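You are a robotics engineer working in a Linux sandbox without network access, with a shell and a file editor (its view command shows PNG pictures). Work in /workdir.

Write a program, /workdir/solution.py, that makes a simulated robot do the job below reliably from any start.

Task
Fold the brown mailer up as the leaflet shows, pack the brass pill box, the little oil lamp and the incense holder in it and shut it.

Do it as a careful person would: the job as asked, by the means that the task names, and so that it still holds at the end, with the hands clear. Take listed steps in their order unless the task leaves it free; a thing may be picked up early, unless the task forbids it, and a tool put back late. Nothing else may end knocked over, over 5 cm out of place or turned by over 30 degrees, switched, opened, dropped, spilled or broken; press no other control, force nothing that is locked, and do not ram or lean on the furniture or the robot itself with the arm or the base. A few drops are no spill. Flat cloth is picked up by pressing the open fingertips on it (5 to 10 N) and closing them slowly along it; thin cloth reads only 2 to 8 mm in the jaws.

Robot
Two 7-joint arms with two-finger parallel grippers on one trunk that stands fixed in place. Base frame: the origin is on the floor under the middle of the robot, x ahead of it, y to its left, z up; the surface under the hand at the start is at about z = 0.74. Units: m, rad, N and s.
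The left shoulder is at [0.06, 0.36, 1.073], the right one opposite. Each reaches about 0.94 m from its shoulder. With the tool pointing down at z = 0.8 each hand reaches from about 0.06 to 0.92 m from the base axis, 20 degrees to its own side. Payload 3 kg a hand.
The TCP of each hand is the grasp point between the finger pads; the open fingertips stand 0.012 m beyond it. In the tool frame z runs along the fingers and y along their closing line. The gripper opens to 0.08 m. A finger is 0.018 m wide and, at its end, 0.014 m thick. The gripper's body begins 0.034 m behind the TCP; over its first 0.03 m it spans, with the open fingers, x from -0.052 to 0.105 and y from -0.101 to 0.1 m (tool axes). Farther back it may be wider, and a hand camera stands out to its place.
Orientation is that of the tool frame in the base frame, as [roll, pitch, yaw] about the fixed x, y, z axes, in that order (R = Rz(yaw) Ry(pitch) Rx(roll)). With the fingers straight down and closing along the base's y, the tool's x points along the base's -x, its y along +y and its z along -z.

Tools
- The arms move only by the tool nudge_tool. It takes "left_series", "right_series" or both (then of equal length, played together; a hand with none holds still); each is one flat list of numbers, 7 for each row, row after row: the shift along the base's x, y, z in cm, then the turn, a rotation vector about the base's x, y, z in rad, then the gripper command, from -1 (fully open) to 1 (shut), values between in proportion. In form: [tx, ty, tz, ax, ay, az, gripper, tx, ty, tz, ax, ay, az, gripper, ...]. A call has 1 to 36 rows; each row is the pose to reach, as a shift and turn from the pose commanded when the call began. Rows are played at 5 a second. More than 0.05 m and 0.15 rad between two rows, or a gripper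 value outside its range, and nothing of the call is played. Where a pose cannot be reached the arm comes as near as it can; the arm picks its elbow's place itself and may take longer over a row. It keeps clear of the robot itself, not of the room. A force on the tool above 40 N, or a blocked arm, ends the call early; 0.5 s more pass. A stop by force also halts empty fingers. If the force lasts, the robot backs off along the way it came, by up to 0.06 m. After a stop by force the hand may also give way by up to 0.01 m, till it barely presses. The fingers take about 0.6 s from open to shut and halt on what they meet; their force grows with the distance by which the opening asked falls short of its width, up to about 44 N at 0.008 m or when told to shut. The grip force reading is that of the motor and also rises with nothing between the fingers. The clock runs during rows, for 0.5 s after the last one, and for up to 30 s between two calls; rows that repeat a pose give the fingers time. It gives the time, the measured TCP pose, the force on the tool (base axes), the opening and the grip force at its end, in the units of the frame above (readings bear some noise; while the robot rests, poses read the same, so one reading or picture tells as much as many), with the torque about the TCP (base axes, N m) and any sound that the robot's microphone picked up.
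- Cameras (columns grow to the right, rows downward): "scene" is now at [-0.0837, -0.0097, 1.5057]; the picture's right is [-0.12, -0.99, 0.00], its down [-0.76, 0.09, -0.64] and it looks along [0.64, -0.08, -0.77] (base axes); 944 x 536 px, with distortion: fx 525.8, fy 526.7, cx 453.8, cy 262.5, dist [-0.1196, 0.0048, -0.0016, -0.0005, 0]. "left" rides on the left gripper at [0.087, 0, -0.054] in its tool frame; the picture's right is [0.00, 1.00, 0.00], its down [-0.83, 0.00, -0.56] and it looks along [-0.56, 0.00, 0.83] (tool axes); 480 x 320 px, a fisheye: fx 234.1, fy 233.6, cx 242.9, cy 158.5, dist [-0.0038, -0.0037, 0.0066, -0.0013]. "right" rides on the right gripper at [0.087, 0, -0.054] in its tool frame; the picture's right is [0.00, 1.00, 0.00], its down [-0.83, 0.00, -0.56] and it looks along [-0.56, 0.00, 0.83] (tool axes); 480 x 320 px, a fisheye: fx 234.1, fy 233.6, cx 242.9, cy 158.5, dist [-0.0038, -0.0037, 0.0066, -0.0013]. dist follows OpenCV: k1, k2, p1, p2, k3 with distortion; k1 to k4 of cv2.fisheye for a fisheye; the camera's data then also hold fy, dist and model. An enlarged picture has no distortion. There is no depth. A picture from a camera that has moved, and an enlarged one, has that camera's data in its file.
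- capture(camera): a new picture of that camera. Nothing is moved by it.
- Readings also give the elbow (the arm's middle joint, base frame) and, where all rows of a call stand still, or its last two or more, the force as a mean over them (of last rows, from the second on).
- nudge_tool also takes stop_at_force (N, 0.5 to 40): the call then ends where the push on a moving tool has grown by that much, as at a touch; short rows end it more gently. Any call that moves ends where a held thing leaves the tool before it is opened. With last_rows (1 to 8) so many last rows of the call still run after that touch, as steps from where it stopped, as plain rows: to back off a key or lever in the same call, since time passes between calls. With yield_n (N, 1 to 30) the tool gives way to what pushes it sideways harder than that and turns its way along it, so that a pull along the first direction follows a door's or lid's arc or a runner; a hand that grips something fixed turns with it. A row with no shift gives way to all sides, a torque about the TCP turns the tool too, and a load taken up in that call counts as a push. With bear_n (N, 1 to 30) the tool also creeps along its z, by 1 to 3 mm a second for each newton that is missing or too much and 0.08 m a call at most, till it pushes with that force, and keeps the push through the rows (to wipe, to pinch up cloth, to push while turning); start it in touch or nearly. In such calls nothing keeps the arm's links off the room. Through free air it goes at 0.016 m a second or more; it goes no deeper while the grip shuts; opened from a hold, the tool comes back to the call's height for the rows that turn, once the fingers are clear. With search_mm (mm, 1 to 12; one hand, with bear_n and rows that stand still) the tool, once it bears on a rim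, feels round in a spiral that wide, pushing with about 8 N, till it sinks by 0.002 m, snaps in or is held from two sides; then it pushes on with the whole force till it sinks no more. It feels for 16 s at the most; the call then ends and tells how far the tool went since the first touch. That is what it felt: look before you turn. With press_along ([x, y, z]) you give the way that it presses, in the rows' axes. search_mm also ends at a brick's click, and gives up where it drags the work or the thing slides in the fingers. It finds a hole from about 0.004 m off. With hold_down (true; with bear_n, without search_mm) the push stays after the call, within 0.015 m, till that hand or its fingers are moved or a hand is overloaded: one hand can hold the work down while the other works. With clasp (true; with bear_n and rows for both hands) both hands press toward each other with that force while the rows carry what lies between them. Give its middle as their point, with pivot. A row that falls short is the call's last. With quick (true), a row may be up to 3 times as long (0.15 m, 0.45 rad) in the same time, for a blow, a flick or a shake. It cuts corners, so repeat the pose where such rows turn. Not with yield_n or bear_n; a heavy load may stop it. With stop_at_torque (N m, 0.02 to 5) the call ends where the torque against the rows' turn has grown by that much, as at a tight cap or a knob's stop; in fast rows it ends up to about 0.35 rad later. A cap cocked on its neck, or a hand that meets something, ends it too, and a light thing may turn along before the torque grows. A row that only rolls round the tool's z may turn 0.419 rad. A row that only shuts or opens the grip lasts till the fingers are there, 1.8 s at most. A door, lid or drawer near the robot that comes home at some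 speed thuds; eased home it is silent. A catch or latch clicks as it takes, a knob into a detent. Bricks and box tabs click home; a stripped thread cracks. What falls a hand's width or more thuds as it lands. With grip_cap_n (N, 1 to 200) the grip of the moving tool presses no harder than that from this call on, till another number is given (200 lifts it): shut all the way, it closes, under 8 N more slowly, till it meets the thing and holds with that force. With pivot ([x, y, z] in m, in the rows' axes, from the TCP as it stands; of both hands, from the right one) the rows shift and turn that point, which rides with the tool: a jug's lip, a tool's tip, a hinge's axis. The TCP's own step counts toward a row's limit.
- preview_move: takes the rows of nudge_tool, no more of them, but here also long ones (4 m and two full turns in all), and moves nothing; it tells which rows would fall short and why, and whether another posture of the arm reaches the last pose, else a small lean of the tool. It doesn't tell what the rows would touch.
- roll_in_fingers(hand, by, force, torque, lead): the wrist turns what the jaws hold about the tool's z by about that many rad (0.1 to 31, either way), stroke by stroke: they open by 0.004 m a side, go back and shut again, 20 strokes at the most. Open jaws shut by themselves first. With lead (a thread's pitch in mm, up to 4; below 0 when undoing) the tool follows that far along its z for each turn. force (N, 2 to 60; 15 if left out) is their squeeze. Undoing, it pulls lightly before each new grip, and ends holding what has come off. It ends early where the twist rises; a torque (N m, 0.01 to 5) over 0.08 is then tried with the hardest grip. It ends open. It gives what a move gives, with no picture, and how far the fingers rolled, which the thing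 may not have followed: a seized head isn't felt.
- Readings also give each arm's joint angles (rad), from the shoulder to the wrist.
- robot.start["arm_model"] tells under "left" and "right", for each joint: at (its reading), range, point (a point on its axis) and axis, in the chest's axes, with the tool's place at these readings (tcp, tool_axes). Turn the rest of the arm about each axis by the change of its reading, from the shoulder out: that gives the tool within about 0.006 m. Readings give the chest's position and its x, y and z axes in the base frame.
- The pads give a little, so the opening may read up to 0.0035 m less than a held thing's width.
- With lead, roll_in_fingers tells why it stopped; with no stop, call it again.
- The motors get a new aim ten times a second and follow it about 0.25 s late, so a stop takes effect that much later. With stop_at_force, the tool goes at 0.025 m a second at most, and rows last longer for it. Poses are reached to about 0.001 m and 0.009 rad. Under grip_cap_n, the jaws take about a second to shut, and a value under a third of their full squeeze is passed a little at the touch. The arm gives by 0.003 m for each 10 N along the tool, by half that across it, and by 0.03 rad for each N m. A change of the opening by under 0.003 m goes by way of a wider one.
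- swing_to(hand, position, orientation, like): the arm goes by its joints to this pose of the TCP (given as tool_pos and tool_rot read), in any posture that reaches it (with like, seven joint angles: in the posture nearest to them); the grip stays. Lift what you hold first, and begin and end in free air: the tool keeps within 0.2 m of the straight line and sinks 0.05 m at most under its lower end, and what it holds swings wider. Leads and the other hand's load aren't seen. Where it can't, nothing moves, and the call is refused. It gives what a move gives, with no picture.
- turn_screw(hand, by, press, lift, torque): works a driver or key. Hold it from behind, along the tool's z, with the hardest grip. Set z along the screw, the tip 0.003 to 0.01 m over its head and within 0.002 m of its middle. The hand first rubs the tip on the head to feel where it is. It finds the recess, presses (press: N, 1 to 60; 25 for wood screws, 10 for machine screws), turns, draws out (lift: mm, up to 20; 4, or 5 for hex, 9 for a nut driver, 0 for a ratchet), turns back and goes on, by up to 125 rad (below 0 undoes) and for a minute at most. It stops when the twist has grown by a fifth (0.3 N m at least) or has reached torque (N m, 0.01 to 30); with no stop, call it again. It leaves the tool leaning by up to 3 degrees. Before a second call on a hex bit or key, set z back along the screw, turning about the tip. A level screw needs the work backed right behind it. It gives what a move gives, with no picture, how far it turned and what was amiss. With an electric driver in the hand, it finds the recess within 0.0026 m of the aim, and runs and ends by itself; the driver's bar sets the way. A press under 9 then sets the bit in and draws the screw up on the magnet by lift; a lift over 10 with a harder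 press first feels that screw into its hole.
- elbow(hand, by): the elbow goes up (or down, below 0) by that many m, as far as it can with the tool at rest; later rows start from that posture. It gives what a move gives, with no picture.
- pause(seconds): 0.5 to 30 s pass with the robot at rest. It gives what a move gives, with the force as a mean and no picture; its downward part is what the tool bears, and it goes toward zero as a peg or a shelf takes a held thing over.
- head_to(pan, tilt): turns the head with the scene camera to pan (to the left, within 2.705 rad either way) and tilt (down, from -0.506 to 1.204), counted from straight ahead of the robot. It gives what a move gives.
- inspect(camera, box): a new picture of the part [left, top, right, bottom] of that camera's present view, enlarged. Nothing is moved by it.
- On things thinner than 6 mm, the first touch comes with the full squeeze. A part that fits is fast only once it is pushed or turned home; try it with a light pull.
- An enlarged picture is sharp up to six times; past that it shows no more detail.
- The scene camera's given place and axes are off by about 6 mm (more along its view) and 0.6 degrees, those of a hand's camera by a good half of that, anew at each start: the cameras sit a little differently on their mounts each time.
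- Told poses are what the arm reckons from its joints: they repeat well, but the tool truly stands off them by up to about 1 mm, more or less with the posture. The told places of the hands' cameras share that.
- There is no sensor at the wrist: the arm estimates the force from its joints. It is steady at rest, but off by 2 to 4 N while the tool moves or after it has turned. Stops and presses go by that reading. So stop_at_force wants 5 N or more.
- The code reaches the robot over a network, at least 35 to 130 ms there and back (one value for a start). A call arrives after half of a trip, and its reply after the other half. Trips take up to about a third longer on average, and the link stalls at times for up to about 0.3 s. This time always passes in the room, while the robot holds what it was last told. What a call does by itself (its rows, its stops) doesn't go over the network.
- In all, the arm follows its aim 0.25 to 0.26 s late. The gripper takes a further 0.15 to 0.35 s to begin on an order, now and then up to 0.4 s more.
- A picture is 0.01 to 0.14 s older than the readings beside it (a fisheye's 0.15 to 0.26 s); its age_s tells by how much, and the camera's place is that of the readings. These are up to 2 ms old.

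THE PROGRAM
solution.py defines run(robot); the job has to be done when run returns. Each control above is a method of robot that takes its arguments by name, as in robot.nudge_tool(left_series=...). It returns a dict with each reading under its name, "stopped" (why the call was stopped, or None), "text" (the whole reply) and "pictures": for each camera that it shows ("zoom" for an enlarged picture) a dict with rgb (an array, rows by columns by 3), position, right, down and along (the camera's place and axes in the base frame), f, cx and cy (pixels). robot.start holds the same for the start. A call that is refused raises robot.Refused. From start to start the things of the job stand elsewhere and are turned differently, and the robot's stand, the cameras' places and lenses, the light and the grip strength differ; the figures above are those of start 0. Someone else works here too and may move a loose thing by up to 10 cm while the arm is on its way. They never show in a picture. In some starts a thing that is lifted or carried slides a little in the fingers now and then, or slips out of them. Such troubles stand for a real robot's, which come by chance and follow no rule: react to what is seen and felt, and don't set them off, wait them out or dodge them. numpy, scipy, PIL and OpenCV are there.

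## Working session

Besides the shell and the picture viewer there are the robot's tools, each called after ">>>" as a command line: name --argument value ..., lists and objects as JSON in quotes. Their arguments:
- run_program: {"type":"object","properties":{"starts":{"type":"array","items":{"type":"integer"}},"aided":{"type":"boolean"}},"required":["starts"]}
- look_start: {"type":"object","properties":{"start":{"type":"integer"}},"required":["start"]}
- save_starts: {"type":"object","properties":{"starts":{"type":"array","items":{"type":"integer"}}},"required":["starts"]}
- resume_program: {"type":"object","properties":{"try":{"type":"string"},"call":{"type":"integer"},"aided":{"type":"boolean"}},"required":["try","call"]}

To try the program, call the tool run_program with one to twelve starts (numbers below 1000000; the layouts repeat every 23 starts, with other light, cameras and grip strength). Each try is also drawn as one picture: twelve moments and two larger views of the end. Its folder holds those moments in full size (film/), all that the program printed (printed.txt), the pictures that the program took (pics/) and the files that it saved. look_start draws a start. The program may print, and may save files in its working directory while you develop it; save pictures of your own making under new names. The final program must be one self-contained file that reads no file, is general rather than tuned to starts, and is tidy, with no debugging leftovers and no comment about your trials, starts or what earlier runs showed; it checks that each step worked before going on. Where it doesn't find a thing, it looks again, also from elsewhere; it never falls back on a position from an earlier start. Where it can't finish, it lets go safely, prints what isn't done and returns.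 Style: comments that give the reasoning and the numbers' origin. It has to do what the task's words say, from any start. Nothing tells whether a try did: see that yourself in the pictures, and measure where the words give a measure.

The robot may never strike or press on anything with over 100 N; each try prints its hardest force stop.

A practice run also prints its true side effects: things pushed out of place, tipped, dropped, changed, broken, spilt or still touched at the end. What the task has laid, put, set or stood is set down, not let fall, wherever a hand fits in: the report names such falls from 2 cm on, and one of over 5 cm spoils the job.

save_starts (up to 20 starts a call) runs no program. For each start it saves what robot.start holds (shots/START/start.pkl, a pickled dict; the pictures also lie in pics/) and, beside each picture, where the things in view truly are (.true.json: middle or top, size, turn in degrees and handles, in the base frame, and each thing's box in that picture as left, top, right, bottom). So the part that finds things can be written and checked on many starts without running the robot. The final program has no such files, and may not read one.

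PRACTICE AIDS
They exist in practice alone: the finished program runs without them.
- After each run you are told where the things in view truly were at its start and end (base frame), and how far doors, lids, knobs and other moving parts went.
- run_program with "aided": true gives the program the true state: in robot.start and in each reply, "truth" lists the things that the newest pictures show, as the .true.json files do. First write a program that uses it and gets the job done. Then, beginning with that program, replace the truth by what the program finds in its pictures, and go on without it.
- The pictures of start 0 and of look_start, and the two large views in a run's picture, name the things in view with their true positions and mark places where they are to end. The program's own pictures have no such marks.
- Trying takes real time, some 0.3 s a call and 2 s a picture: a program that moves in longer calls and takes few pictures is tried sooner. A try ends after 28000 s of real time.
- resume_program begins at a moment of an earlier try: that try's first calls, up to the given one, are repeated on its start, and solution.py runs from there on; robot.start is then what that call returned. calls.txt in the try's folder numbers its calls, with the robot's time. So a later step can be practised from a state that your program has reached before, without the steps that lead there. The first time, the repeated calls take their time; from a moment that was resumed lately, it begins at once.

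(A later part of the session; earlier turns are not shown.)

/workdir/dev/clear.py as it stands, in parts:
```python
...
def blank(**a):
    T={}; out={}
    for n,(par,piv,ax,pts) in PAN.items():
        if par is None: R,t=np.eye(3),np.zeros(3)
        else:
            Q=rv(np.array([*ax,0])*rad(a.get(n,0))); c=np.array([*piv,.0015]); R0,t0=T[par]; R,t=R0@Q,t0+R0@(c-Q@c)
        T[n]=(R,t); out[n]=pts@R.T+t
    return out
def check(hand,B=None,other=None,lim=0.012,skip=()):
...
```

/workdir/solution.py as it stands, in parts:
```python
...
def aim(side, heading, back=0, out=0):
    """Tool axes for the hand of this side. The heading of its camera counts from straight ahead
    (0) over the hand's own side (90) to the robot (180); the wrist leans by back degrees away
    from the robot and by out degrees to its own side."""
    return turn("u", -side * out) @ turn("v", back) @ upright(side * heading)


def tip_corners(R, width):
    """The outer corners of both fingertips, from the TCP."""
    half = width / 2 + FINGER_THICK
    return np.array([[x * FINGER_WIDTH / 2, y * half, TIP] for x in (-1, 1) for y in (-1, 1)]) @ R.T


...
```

View /workdir/pics/m.png

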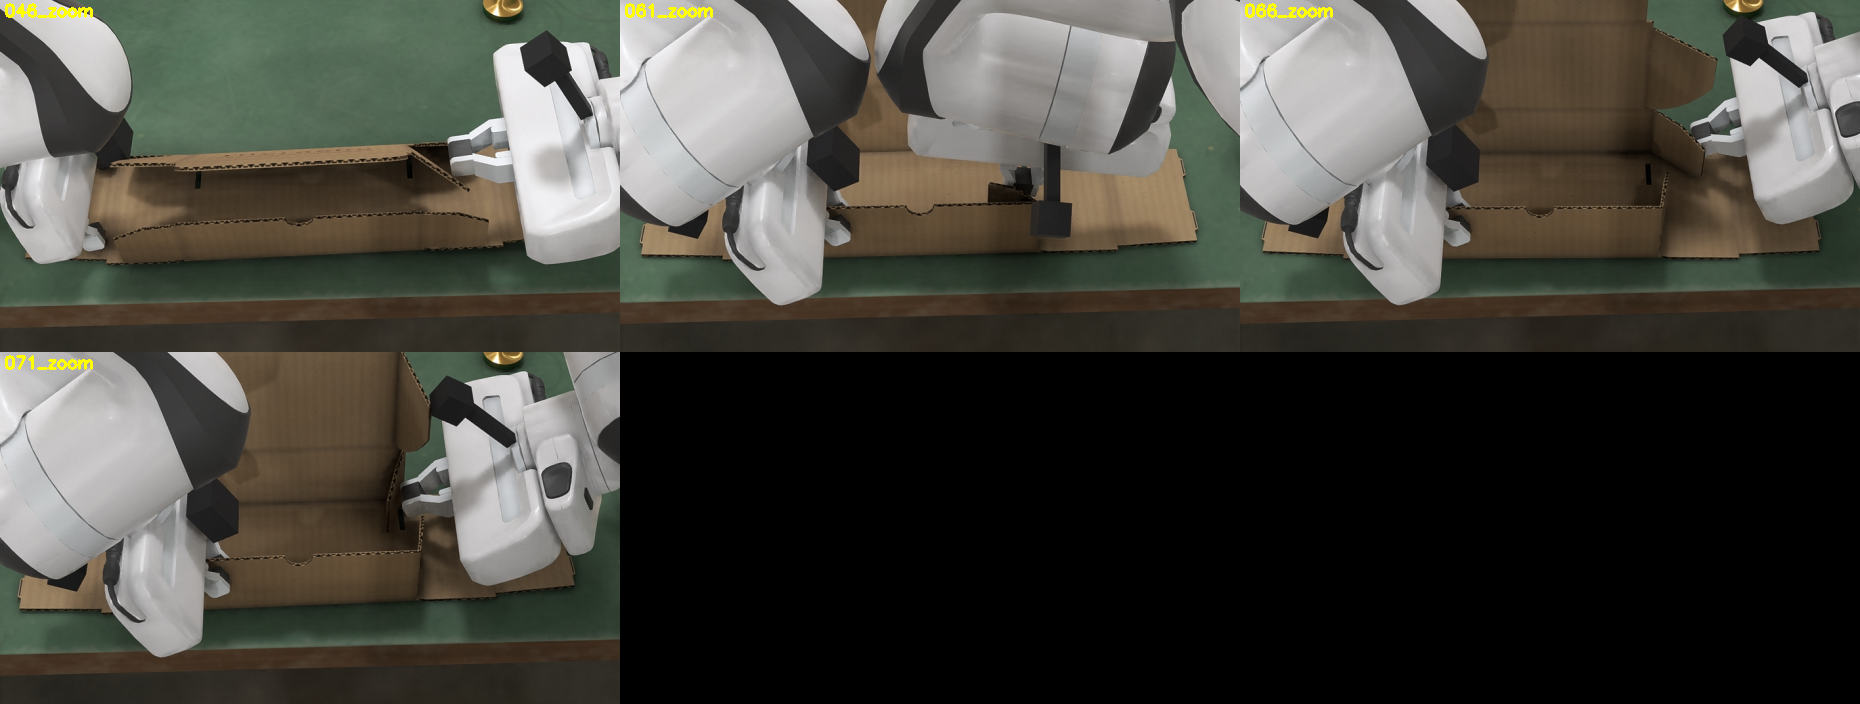

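```bash
cd /workdir/dev
cat > t.py <<'EOF'
exec(open('/workdir/dev/clear.py').read())
import importlib.util; sp=importlib.util.spec_from_file_location('S','/workdir/solution.py'); S=importlib.util.module_from_spec(sp); sp.loader.exec_module(S)
side=-1
def finger(end,angle,R,radius,z,top=0.054,back=0):
    a=np.radians(angle); along,outward=np.array([-end*np.sin(a),side*np.cos(a),0]),np.array([end*np.cos(a),side*np.sin(a),0])
    hinge=np.array([end*.0565+back,side*.095,z]); c=S.tip_corners(R,0); m=c.mean(0); rel=c-m
    rel=np.r_[rel,rel-R[:,2]*(top-z)/-R[2,2]]
    return hinge+radius*along+(0.0015-(rel@outward).min())*outward-m,R,0.
for e,bw,lean,r,bk in ((-8,73,40,.045,.012),(0,73,40,.045,.012),(20,78,40,.045,.008),(40,82,38,.042,.005),(60,86,30,.04,.002),(90,88,25,.036,0),(120,85,25,.036,0.003),(138,80,25,.036,0.006)):
    R=S.aim(side,180,back=-lean); h=finger(1,e,R,r,0.036,back=bk)
    print(e,(h[0]*1000).round(),check(h,blank(fw=90,bw=bw,rfe=80,rbe=e,rw=5),other=(np.array([-.0565,.07,.05]),S.aim(1,90,out=30),0.003)))
EOF
python3 t.py
```

```text
-8 [  92. -136.   45.] block/rw=-13 shank2+/rbe=-6 body/rw=-6 body/lid=-4 shank2+/rw=-3 shank+/rbe=-2 shank-/rbe=-0 shank2-/rbe=1 tip-/rbe=3 tip+/rbe=4 cam/row=7 cam/rwt=7 cam/rfe=8 body/bw=9 cam/table=9 body/rbe=10 cam/riw=11
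0 [  84. -140.   45.] block/rw=-8 shank+/rbe=-4 shank2+/rbe=-3 shank-/rbe=-1 body/rw=-0 shank2+/rw=2 body/lid=2 tip-/rbe=2 tip+/rbe=2 shank2-/rbe=2 cam/row=6 cam/rwt=6 cam/riw=9 cam/table=9
20 [  67. -146.   45.] shank2+/rbe=-4 shank+/rbe=-3 block/rw=-3 tip+/rbe=3 shank2-/rbe=3 shank-/rbe=4 cam/row=6 cam/rwt=6 cam/riw=6 tip-/rbe=7 cam/table=9 body/rw=10
40 [  47. -144.   45.] shank+/rbe=-4 shank2+/rbe=-2 tip+/rbe=2 block/rw=5 shank2-/rbe=10 shank-/rbe=10 tip-/rbe=10
60 [  29. -134.   46.] shank+/rbe=-5 tip+/rbe=1 shank2+/rbe=2 block/rw=6
90 [  15. -110.   47.] shank+/rbe=-3 tip+/rbe=-0 shank2+/rbe=6 shank+/rfe=7 tip+/rfe=8 shank2+/rfe=9 tip-/rfe=9 block/rw=10 body/rfe=11 shank-/rfe=11 shank2-/rfe=12
120 [ 15. -92.  47.] shank+/rbe=0 tip+/rbe=1 shank-/rfe=7 tip-/rfe=7 shank2-/rfe=8 shank2+/rbe=9 body/rfe=10 tip-/rbe=12
138 [ 21. -79.  47.] tip+/rbe=0 shank+/rbe=4 tip-/rbe=9 cam/rfe=10 cam/fw=10 shank2+/rbe=12
```

```bash
cd /workdir/dev && cat a_core.py b_truth.py c_fold.py z_run.py mk.sh
```

```text
"""Fold a roll-end mailer from its flat blank, pack three brass things in it and shut it."""
import cv2
import numpy as np
from scipy.optimize import least_squares
from scipy.spatial.transform import Rotation

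LEFT, RIGHT = 1, -1                      # a side is the sign of y (or v) on that side
HAND = {LEFT: "left", RIGHT: "right"}
UP = np.array([0.0, 0.0, 1.0])
TABLE = 0.74                             # height of the table top
OPEN, SHUT = 0.08, 0.0                   # gripper openings
TIP = 0.012                              # the fingertips stand this far beyond the TCP
FINGER_WIDTH, FINGER_THICK = 0.018, 0.0135


class Failed(Exception):
    """A step did not work and cannot be repeated."""


def turn(axis, degrees):
    """Rotation matrix about axis 'u', 'v' or 'z' (the first, second, third axis)."""
    return Rotation.from_rotvec(np.eye(3)["uvz".index(axis)] * np.radians(degrees)).as_matrix()


def upright(heading):
    """Tool axes with the fingers straight down and the hand camera toward this heading."""
    return turn("z", heading) @ np.diag([1.0, -1.0, -1.0])


def aim(side, heading, back=0, out=0):
    """Tool axes for the hand of this side. The heading of its camera counts from straight ahead
    (0) over the hand's own side (90) to the robot (180); the wrist leans by back degrees away
    from the robot and by out degrees to its own side."""
    return turn("u", -side * out) @ turn("v", back) @ upright(side * heading)


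def tip_corners(R, width):
    """The outer corners of both fingertips, from the TCP."""
    half = width / 2 + FINGER_THICK
    return np.array([[x * FINGER_WIDTH / 2, y * half, TIP] for x in (-1, 1) for y in (-1, 1)]) @ R.T


def standing(R, width, u, v, z):
    """TCP at which the lowest edge of the fingertips is at (u, v, z)."""
    corners = tip_corners(R, width)
    lowest = corners[corners[:, 2] < corners[:, 2].min() + 1e-4].mean(0)
    return np.array([u, v, z]) - lowest


class Frame:
    """A frame that lies on the table: u runs away from the robot, v to its left."""

    def __init__(self, x=0.0, y=0.0, yaw=0.0):
        self.x, self.y, self.yaw = float(x), float(y), float(yaw)
        self.origin, self.axes = np.array([x, y, TABLE]), turn("z", yaw)

    def to_base(self, points):
        return self.origin + np.asarray(points, float) @ self.axes.T

    def from_base(self, points):
        return (np.asarray(points, float) - self.origin) @ self.axes


STAY = (None, None, None)                # a way point is (TCP, tool axes, opening); None keeps


class Arms:
    """Plays way points as rows of nudge_tool and keeps track of what was commanded."""

    def __init__(self, robot):
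        self.robot, self.reading = robot, robot.start
        self.goal = {}
        self.pressing = set()            # sides whose hand bears on the work
        for side in HAND:
            self.resync(side, self.width(side))

    def position(self, side):
        return np.array(self.reading[HAND[side] + "_tool_pos"])

    def axes(self, side):
        return Rotation.from_euler("xyz", self.reading[HAND[side] + "_tool_rot"]).as_matrix()

    def width(self, side):
        return self.reading[HAND[side] + "_gripper_width"]

    def force(self, side):
        name = HAND[side]
        return np.array(self.reading.get(name + "_mean force", self.reading[name + "_contact_force"]))

    def resync(self, side, width):
        self.goal[side] = (self.position(side), self.axes(side), width)

    @staticmethod
    def split(side, R):
        """Tool axes as a lean (rotation vector) and a heading. The heading is unwrapped so that
        turning from one to another never passes the stop of the last joint."""
        axis = np.cross(-UP, R[:, 2])
        lean = axis / max(np.linalg.norm(axis), 1e-9) * np.arccos(np.clip(-R[2, 2], -1, 1))
        x = Rotation.from_rotvec(-lean).apply(R[:, 0])
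        return lean, side * ((side * np.degrees(np.arctan2(x[1], x[0])) + 60) % 360 - 60)

    def rows(self, paths, step):
        """Cut the way points of one or both hands into equally many short rows."""
        now = {side: self.goal[side] for side in paths}
        rows = {side: [] for side in paths}
        for i in range(max(map(len, paths.values()))):
            legs, count = {}, 1
            for side, path in paths.items():
                point = path[min(i, len(path) - 1)]
                end = tuple(old if new is None else new for old, new in zip(now[side], point))
                a, b = ((p, *self.split(side, R), w) for p, R, w in (now[side], end))
                angle = np.linalg.norm(b[1] - a[1]) + np.radians(abs(b[2] - a[2]))
                # nudge_tool allows 0.15 rad a row
                count = max(count, int(np.ceil(max(np.linalg.norm(b[0] - a[0]) / step, angle / 0.14))))
                legs[side], now[side] = (a, b), end
            for side, (a, b) in legs.items():
                for t in np.arange(1, count + 1) / count:
                    p, lean, heading, w = (x + t * (y - x) for x, y in zip(a, b))
                    rows[side].append((p, Rotation.from_rotvec(lean).as_matrix() @ upright(heading), w))
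        return rows

    def play(self, paths, step=0.035, **options):
        """Move along {side: way points} in the base frame. Returns why it stopped, or None."""
        # A hand that gets no rows slowly lets its push fade, so one that presses always gets some.
        paths = {**{side: [STAY] for side in self.pressing}, **paths}
        rows = self.rows(paths, step)
        for first in range(0, len(next(iter(rows.values()))), 36):
            series = {}
            for side, all_rows in rows.items():
                p0, R0, _ = self.goal[side]
                series[HAND[side] + "_series"] = [
                    float(number) for p, R, w in all_rows[first:first + 36]
                    for number in (*(p - p0) * 100, *Rotation.from_matrix(R @ R0.T).as_rotvec(),
                                   np.clip(1 - 2 * w / OPEN, -1, 1))]
            self.reading = self.robot.nudge_tool(**series, **options)
            short = "out of reach" in self.reading["text"]
            for side, all_rows in rows.items():
                self.goal[side] = all_rows[first:first + 36][-1]
                if short or self.reading["stopped"]:
                    self.resync(side, self.goal[side][2])
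            if short or self.reading["stopped"]:
                return self.reading["stopped"] or "a pose is out of reach"
        return None


class Senses(Arms):
    def __init__(self, robot):
        super().__init__(robot)
        self.truth = {}; self.fresh = []
        self.note()

    def note(self, r=None):
        T = (r or self.reading).get('truth') or []
        self.fresh = [t['name'].replace('brown mailer ', '') for t in T]
        for n, t in zip(self.fresh, T): self.truth[n] = t

    def true_box(self):
        self.note(); m = self.truth['brown mailer']
        return Frame(*m['centre'][:2], m['yaw'] + 90)

    def log(self, tag):
        self.note(); m = self.truth['brown mailer']; np.set_printoptions(precision=0, suppress=True, linewidth=200)
        ab = lambda n: ''.join(w[0] for w in n.split()) if n != 'lid' else n
        hs = ' '.join('%s=%.0f' % (ab(n), self.truth[n]['now']) for n in sorted(self.fresh) if abs(self.truth[n].get('now', 0)) > 1.5)
        f = lambda v: ','.join('%.0f' % x for x in v)
        arms = ' '.join('%s e%s F%s w%.0f' % (HAND[s][0], f((self.position(s) - self.goal[s][0]) @ self.box.axes * 1000), f(self.force(s) @ self.box.axes), self.width(s) * 1000) for s in HAND)
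        print(tag, '|', arms, '| box', f(self.box.from_base(m['centre']) * 1000), 'y%.0f t%.0f' % (m['yaw'] + 90 - self.box.yaw, m['tilt']), hs)

    def snap(self, p=(0, 0, 0.04), half=80):
        pic = self.robot.start['pictures'].get('scene') or self.robot.capture(camera='scene')['pictures']['scene']
        c = (self.box.to_base(p) - pic['position']) @ np.array([pic['right'], pic['down'], pic['along']]).T
        u, v = pic['f'] * c[0] / c[2] + pic['cx'], pic['f'] * c[1] / c[2] + pic['cy']; w = half * 944 / 536
        self.robot.inspect(camera='scene', box=[int(u - w), int(v - half), int(u + w), int(min(535, v + half))])


# The blank, measured in pictures and by touch. Box frame: origin on the table under the middle
# of the floor, u from the front wall to the lid, v to the left.
CARD = 0.003
HALF_DEPTH, HALF_WIDTH, WALL = 0.0565, 0.0983, 0.063
EAR_HINGE, EAR_EDGE = 0.095, 0.148
PANEL_EDGE, WING_EDGE = 0.231, 0.142
OVERFOLD = 142         # a crease springs back by two fifths of its fold and binds near 140 degrees
SETTING_ROWS = 36      # a crease takes its set in some 7 s
CLEAR = 0.13           # height of a hand that passes over the walls


class Job(Senses):
    def go(self, paths, **options):
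        """Move along {side: way points} in the box frame."""
        box = self.box
        why = self.play({side: [(None if p is None else box.to_base(p), None if R is None else box.axes @ R, w)
                                for p, R, w in path] for side, path in paths.items()}, **options)
        if why and "stop_at_force" not in options:
            raise Failed(why)
        return why

    def at(self, side):
        """Commanded TCP in the box frame."""
        return self.box.from_base(self.goal[side][0])

    def over(self, side, p, R, width, height=CLEAR):
        """Way points that lift a hand, take it over p and turn it there."""
        here = self.at(side)
        return [(np.array([*here[:2], max(here[2], height)]), None, None), (np.array([*p[:2], height]), R, width)]

    def press(self, side, u, v, R, width, depth, height=CLEAR):
        """Hold the card down with the fingertips; the arm's give turns depth into some 3 N per mm."""
        p = standing(R, width, u, v, CARD)
        self.go({side: self.over(side, p, R, width, height) + [(p + 0.004 * UP, R, width), STAY]})
        self.go({side: [(p - depth * UP, R, width), STAY]}, step=0.002)
        self.pressing.add(side)

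    def let_go(self, side, lift=0.02, width=None):
        self.pressing.discard(side)
        self.go({side: [(self.at(side), None, width), (self.at(side) + lift * UP, None, None)]}, step=0.01)

    def align(self, target):
        """Slide the flat blank to the target frame. A shut hand in each of two opposite corners
        between an ear and a side panel holds it in every direction without any friction."""
        front = RIGHT if self.box.yaw > 0 else LEFT     # this front corner is well on the table
        axes = {side: aim(side, 180) for side in HAND}

        def corner(side, gap, z):
            sign = -1 if side == front else 1
            return np.array([sign * (HALF_DEPTH + FINGER_WIDTH / 2 + gap),
                             side * (EAR_EDGE + FINGER_THICK + gap - 0.001), TIP + z])
        self.go({s: self.over(s, corner(s, 0.02, 0), axes[s], SHUT) + [(corner(s, 0.02, 0.005), None, None), STAY]
                 for s in HAND})
        self.go({s: [(corner(s, 0.02, 0.0003), None, None), STAY, (corner(s, 0, 0.0003), None, None)]
                 for s in HAND}, step=0.005)
        start, paths = self.box, {s: [] for s in HAND}
        for t in np.linspace(0, 1, 11)[1:]:
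            frame = Frame(*(a + t * (b - a) for a, b in ((start.x, target.x), (start.y, target.y), (start.yaw, target.yaw))))
            for s in HAND:
                paths[s].append((start.from_base(frame.to_base(corner(s, 0, 0.0003))), turn("z", frame.yaw - start.yaw) @ axes[s], None))
        self.go({s: paths[s] + [STAY] for s in HAND}, step=0.01)
        self.box = target
        self.go({s: [(corner(s, 0.005, 0.002), None, None), (corner(s, 0.005, 0.03), None, None)] for s in HAND}, step=0.01)

    def fold_front_wall(self):
        """The wall's edge overhangs the table. The right hand comes up under it, leaning so that
        the edge rests on the fingers' slope, and carries it over while the left holds the floor."""
        holder, width = aim(LEFT, 0, back=18), 0.06

        def pusher(angle):
            R = aim(RIGHT, 180, back=-35)
            along = np.array([-np.cos(np.radians(angle)), 0, np.sin(np.radians(angle))])
            outward = np.array([-along[2], 0, along[0]])
            edge = np.array([-HALF_DEPTH, 0, CARD / 2]) + WALL * along + CARD / 2 * outward
            # Up to 55 degrees the edge lies 12 mm up the fingers; then their tips push the wall's face.
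            inward = R[:, 2] if angle < 55 else -along
            return edge + 0.012 * inward - R @ [-FINGER_WIDTH / 2, 0, TIP], R, width
        self.go({RIGHT: self.over(RIGHT, [-0.16, -0.2], aim(RIGHT, 180, back=-35), width)})
        self.press(LEFT, 0.02, 0, holder, width, 0.005)
        p, R, _ = pusher(0)
        self.go({RIGHT: [(p + [-0.03, 0, 0.1], R, width), (p + [-0.03, 0, -0.022], R, width), (p + [0, 0, -0.022], R, width)]})
        self.go({RIGHT: [pusher(a) for a in range(0, 100, 5)]}, step=0.006)
        self.go({RIGHT: [pusher(a) for a in np.arange(100, OVERFOLD + 1, 4)] + [STAY] * SETTING_ROWS}, step=0.006)
        self.log('over')
        self.go({RIGHT: [pusher(a) for a in np.arange(OVERFOLD, 60, -8)]})
        self.log('rest')

        self.pressing.clear()
        self.go({s: [(self.at(s) + [0 if s == LEFT else -0.02, 0, 0.02], None, None)] for s in HAND})

    def pinch_front_wall(self, side, v, out=0):
        """Take the front wall between the fingers; this stands it upright and draws the blank in line."""
        R, p = aim(side, 90, out=out), np.array([-HALF_DEPTH, v, 0.05])
        self.go({side: self.over(side, p - [0.008, 0, 0], R, 0.06) + [(p - [0.008, 0, 0], R, 0.06), STAY]})
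        self.go({side: [(p, R, 0.015), STAY, (p, R, SHUT), STAY, STAY, STAY]})
        self.log('pinched')
        return p, R

    @staticmethod
    def rolled(p, R, side, angle):
        """The way point at which a hand that pinches at (p, R) has rolled the blank up on its edge of this side."""
        edge, roll = np.array([0, side * PANEL_EDGE, 0]), turn("u", -side * angle)
        return edge + roll @ (p - edge), roll @ R, SHUT

    def fold_back_wall(self):
        """The left hand tips the blank up by its front wall, so that the right hand can reach
        under the lid's wing from the side and, as a level peg, carry lid and back wall over."""
        R_peg, reach = aim(RIGHT, 270, out=80), 0.132

        def peg(angle, v=-0.114):
            along = np.array([np.cos(np.radians(angle)), 0, np.sin(np.radians(angle))])
            outward = np.array([along[2], 0, -along[0]])
            half = abs(outward[0]) * FINGER_THICK + abs(outward[2]) * FINGER_WIDTH / 2
            tips = np.array([HALF_DEPTH, v, CARD / 2]) + reach * along + (half + CARD / 2) * outward
            return tips - TIP * R_peg[:, 2], R_peg, SHUT
        R_hook = aim(RIGHT, 270, out=45)
        hook = standing(R_hook, SHUT, 0.187, -WING_EDGE + 0.01, 0.002)
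        self.go({RIGHT: self.over(RIGHT, [0.0, -0.3], aim(RIGHT, 180), SHUT, 0.16) + [(hook + [0, -0.04, 0.1], R_hook, SHUT)]})
        p, R = self.pinch_front_wall(LEFT, 0.03)
        self.go({LEFT: [self.rolled(p, R, LEFT, 8), STAY]}, step=0.01)
        self.go({RIGHT: [(hook + [0, -0.04, 0], None, None), (hook, None, None), STAY]})
        self.go({RIGHT: [peg(30), STAY], LEFT: [(p, R, SHUT)]}, step=0.008); self.log('peg')
        self.go({LEFT: [(None, None, 0.05), STAY, STAY]})
        self.press(LEFT, -0.012, 0, aim(LEFT, 180, back=-10), 0.06, 0.005); self.log('held')
        self.go({RIGHT: [peg(a) for a in range(35, 101, 5)] + [STAY] * 20}); self.log('100')
        self.go({RIGHT: [peg(a) for a in range(95, 44, -5)]})
        self.let_go(LEFT)
        self.press(LEFT, 0, 0.18, aim(LEFT, 90, out=18), 0.074, 0.008); self.log('held')
        self.go({RIGHT: [peg(a) for a in range(50, 101, 5)]}); self.log('100')
        self.go({RIGHT: [peg(a) for a in range(105, 131, 5)]}); self.log('130')
        self.go({RIGHT: [peg(a) for a in range(134, 143, 4)] + [STAY] * SETTING_ROWS}); self.log('over'); self.snap()
        self.go({RIGHT: [peg(a) for a in range(140, 64, -5)] + [peg(65, -0.2)]}); self.log('rest')
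        self.let_go(LEFT)

    def hold_front_wall(self, side):
        """Pinch the front wall near this side, leaning out to leave the other hand room."""
        p, R = self.pinch_front_wall(side, side * 0.07, out=30)
        self.go({side: [(p - 0.001 * UP, R, SHUT)]})
        self.pressing.add(side)
        return p, R

    def release_front_wall(self, side):
        self.pressing.discard(side)
        here = self.at(side)
        self.go({side: [(None, None, 0.045), STAY, STAY, (here + [0, side * 0.03, 0.05], None, None), (here + [0, side * 0.2, 0.12], None, None)]})

    def fold_ears(self, side):
        """Swing both ears of this side far into the box with the shut fingers."""
        def finger(end, angle, R, radius, z):
            """end is -1 for the front ear and 1 for the back one."""
            a = np.radians(angle)
            along, outward = np.array([-end * np.sin(a), side * np.cos(a), 0]), np.array([end * np.cos(a), side * np.sin(a), 0])
            hinge = np.array([end * HALF_DEPTH, side * EAR_HINGE, z])
            corners = tip_corners(R, SHUT)
            middle = corners.mean(0)
            return hinge + radius * along + (CARD / 2 - ((corners - middle) @ outward).min()) * outward - middle, R, SHUT

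        R = aim(side, 180, out=10)
        start = finger(-1, -20, R, 0.036, 0.038)
        self.go({side: self.over(side, *start) + [start]})
        self.go({side: [finger(-1, a, R, 0.036, 0.038) for a in range(-10, 91, 10)]}); self.log('fe90')
        self.go({side: [finger(-1, a, R, 0.036, 0.038) for a in range(100, 141, 10)] + [STAY] * SETTING_ROWS}); self.log('fe'); self.snap()
        self.go({side: [finger(-1, a, R, 0.036, 0.038) for a in range(130, 59, -10)]}); self.log('fe rest')

        R = aim(side, 270, out=65)
        radius = lambda a: np.interp(a, [45, 120], [0.038, 0.026])
        start = finger(1, -30, R, 0.05, 0.033)
        self.go({side: self.over(side, [0.0, side * 0.25], R, SHUT) + [(start[0] + [0, side * 0.05, 0.03], R, SHUT), start]})
        self.go({side: [finger(1, a, R, radius(a), 0.033) for a in range(-20, 51, 10)]}); self.log('be50'); self.snap()
        self.go({side: [finger(1, a, R, radius(a), 0.033) for a in range(60, 91, 10)]}); self.log('be90')
        self.go({side: [finger(1, a, R, radius(a), 0.033) for a in range(100, 141, 10)] + [STAY] * SETTING_ROWS}); self.log('be'); self.snap()
        self.go({side: [finger(1, a, R, radius(a), 0.033) for a in range(130, 79, -10)] + [(np.array([0, side * 0.25, 0.08]), None, None)]}); self.log('be rest')


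def run(robot):
    j = Job(robot); j.box = j.true_box()
    j.align(Frame(0.447 + 0.1195 - 0.02, 0, 0)); j.log('aligned')
    j.fold_front_wall()
    j.fold_back_wall()
    j.go({LEFT: j.over(LEFT, [-0.06, 0.2], aim(LEFT, 90), 0.06)}); j.box = j.true_box(); j.log('moved')
    j.box = Frame(j.box.x, j.box.y, 0)
    j.hold_front_wall(LEFT)
    j.fold_ears(RIGHT)
#!/bin/bash
cd /workdir/dev; cat "$@" > /workdir/solution.py
```

```bash
cd /workdir/dev && cat clear.py t.py mont.py
```

```text
import sys; sys.path.insert(0,'/workdir/dev')
exec(open('/workdir/dev/lib0.py').read()); exec(open('/workdir/dev/lib1.py').read())
def parts(w):
    h=w/2; P={}
    for s,n in ((1,'+'),(-1,'-')):
        P['tip'+n]=((-.009,.009),sorted((s*h,s*(h+.0135))),(-.006,.012))
        P['shank'+n]=((-.009,.009),sorted((s*(h+.003),s*(h+.02))),(-.015,-.006))
        P['shank2'+n]=((-.01,.01),sorted((s*(h+.003),s*(h+.026))),(-.034,-.015))
    P['body']=((-.02,.02),(-.101,.101),(-.11,-.034)); P['block']=((-.053,-.02),(-.025,.025),(-.084,-.045))
    P['cam']=((.075,.114),(-.022,.022),(-.09,-.049)); P['brk']=((.02,.08),(-.015,.015),(-.11,-.07))
    P['wrist']=((-.045,.045),(-.045,.045),(-.2,-.11))
    return {k:np.array(v) for k,v in P.items()}
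def surf(b,d=0.005):
    ax=[np.linspace(lo,hi,max(2,int((hi-lo)/d)+1)) for lo,hi in b]; G=np.stack(np.meshgrid(*ax,indexing='ij'),-1)
    m=np.zeros(G.shape[:3],bool); m[[0,-1]]=m[:,[0,-1]]=m[:,:,[0,-1]]=True; return G[m]
def sd(P,b):
    q=np.abs(P-b.mean(1))-(b[:,1]-b[:,0])/2
def fill(poly,d=0.003):
    poly=np.array(poly); lo,hi=poly.min(0),poly.max(0)
    G=np.stack(np.meshgrid(np.arange(lo[0],hi[0],d),np.arange(lo[1],hi[1],d)),-1).reshape(-1,2); G=G[[cv2.pointPolygonTest(poly.astype(np.float32),(float(x),float(y)),False)>0 for x,y in G]]
    E=[a+(b-a)*t for a,b in zip(poly,np.roll(poly,-1,0)) for t in np.linspace(0,1,max(2,int(np.linalg.norm(b-a)/d)))]
    G=np.r_[G,E]; return np.c_[G,np.full(len(G),.0015)]
def rect(u0,u1,v0,v1): return [(u0,v0),(u1,v0),(u1,v1),(u0,v1)]
PAN={'floor':(None,None,None,fill(rect(-.0565,.0565,-.098,.098))),
 'fw':('floor',(-.0565,0),(0,1),fill(rect(-.1195,-.0565,-.095,.095))),
 'bw':('floor',(.0565,0),(0,-1),fill(rect(.0565,.1192,-.095,.095))),
 'lid':('bw',(.1192,0),(0,-1),fill(rect(.1192,.229,-.088,.088))),
 'tf':('lid',(.229,0),(0,-1),fill([(.229,-.083),(.272,-.083),(.288,-.067),(.288,.067),(.272,.083),(.229,.083)]))}
for s,n in ((1,'l'),(-1,'r')):
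    M=lambda p:[(u,s*v) for u,v in p]
    for k,e,w in ((-1,'fe','fw'),(1,'be','bw')):
        PAN[n+e]=(w,(0,s*.095),(s,0),fill(M([(k*.06,.095),(k*.06,.148),(k*.102,.148),(k*.116,.125),(k*.117,.095)])))
    PAN[n+'ow']=('floor',(0,s*.0983),(s,0),fill(M(rect(-.058,.058,.0983,.1614))))
    PAN[n+'wt']=(n+'ow',(0,s*.1614),(s,0),fill(M(rect(-.055,.055,.1614,.1681))))
    PAN[n+'iw']=(n+'wt',(0,s*.1681),(s,0),fill(M([(-.0545,.1681),(.0545,.1681),(.052,.231),(-.052,.231)])))
    PAN[n+'w']=('lid',(0,s*.088),(s,0),fill(M([(.122,.088),(.125,.101),(.135,.116),(.15,.13),(.17,.142),(.205,.142),(.224,.088)])))
def blank(**a):
    T={}; out={}
    for n,(par,piv,ax,pts) in PAN.items():
        if par is None: R,t=np.eye(3),np.zeros(3)
        else:
            Q=rv(np.array([*ax,0])*rad(a.get(n,0))); c=np.array([*piv,.0015]); R0,t0=T[par]; R,t=R0@Q,t0+R0@(c-Q@c)
        T[n]=(R,t); out[n]=pts@R.T+t
    return out
def check(hand,B=None,other=None,lim=0.012,skip=()):
    p,R,w=hand; res=[]
    for k,b in parts(w).items():
        if k.startswith(skip) and skip: continue
        S=surf(b)@R.T+p; res.append((S[:,2].min(),k,'table'))
        for n,P in (B or {}).items(): res.append((sd((P-p)@R,b).min()-.0015,k,n))
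        if other:
            for k2,b2 in parts(other[2]).items(): res.append((sd((S-other[0])@other[1],b2).min(),k,'o.'+k2))
    return ' '.join('%s/%s=%.0f'%(k,n,d*1000) for d,k,n in sorted(res) if d<lim)
exec(open('/workdir/dev/clear.py').read())
import importlib.util; sp=importlib.util.spec_from_file_location('S','/workdir/solution.py'); S=importlib.util.module_from_spec(sp); sp.loader.exec_module(S)
side=-1
def finger(end,angle,R,radius,z,top=0.054,back=0):
    a=np.radians(angle); along,outward=np.array([-end*np.sin(a),side*np.cos(a),0]),np.array([end*np.cos(a),side*np.sin(a),0])
    hinge=np.array([end*.0565+back,side*.095,z]); c=S.tip_corners(R,0); m=c.mean(0); rel=c-m
    rel=np.r_[rel,rel-R[:,2]*(top-z)/-R[2,2]]
    return hinge+radius*along+(0.0015-(rel@outward).min())*outward-m,R,0.
for e,bw,lean,r,bk in ((-8,73,40,.045,.012),(0,73,40,.045,.012),(20,78,40,.045,.008),(40,82,38,.042,.005),(60,86,30,.04,.002),(90,88,25,.036,0),(120,85,25,.036,0.003),(138,80,25,.036,0.006)):
    R=S.aim(side,180,back=-lean); h=finger(1,e,R,r,0.036,back=bk)
    print(e,(h[0]*1000).round(),check(h,blank(fw=90,bw=bw,rfe=80,rbe=e,rw=5),other=(np.array([-.0565,.07,.05]),S.aim(1,90,out=30),0.003)))
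import sys,glob,cv2,numpy as np
# mont.py run [cols] [width] [filter...]  -> pics/m.png
run=glob.glob(f'/workdir/runs/{sys.argv[1]}*')[0]; cols=int(sys.argv[2]) if len(sys.argv)>2 else 3; W=int(sys.argv[3]) if len(sys.argv)>3 else 600
flt=sys.argv[4:]
fs=sorted(glob.glob(run+'/pics/*.png'))
if flt==['film']: fs=sorted(glob.glob(run+'/film/*.png'))
elif flt: fs=[f for f in fs if any(x in f.split('/')[-1] for x in flt)]
else: fs=[f for f in fs if '/000_' not in f]
H=int(W*536/944); ims=[]
for f in fs:
    im=cv2.imread(f); s=min(W/im.shape[1],H/im.shape[0]); im=cv2.resize(im,None,fx=s,fy=s,interpolation=cv2.INTER_AREA if s<1 else cv2.INTER_CUBIC)
    c=np.zeros((H,W,3),np.uint8); c[:im.shape[0],:im.shape[1]]=im[:H,:W]
    cv2.putText(c,f.split('/')[-1][:-4],(4,16),0,0.55,(0,255,255),2); ims.append(c)
while len(ims)%cols: ims.append(np.zeros((H,W,3),np.uint8))
cv2.imwrite('/workdir/pics/m.png',np.vstack([np.hstack(ims[i:i+cols]) for i in range(0,len(ims),cols)])); print(len(fs))
```

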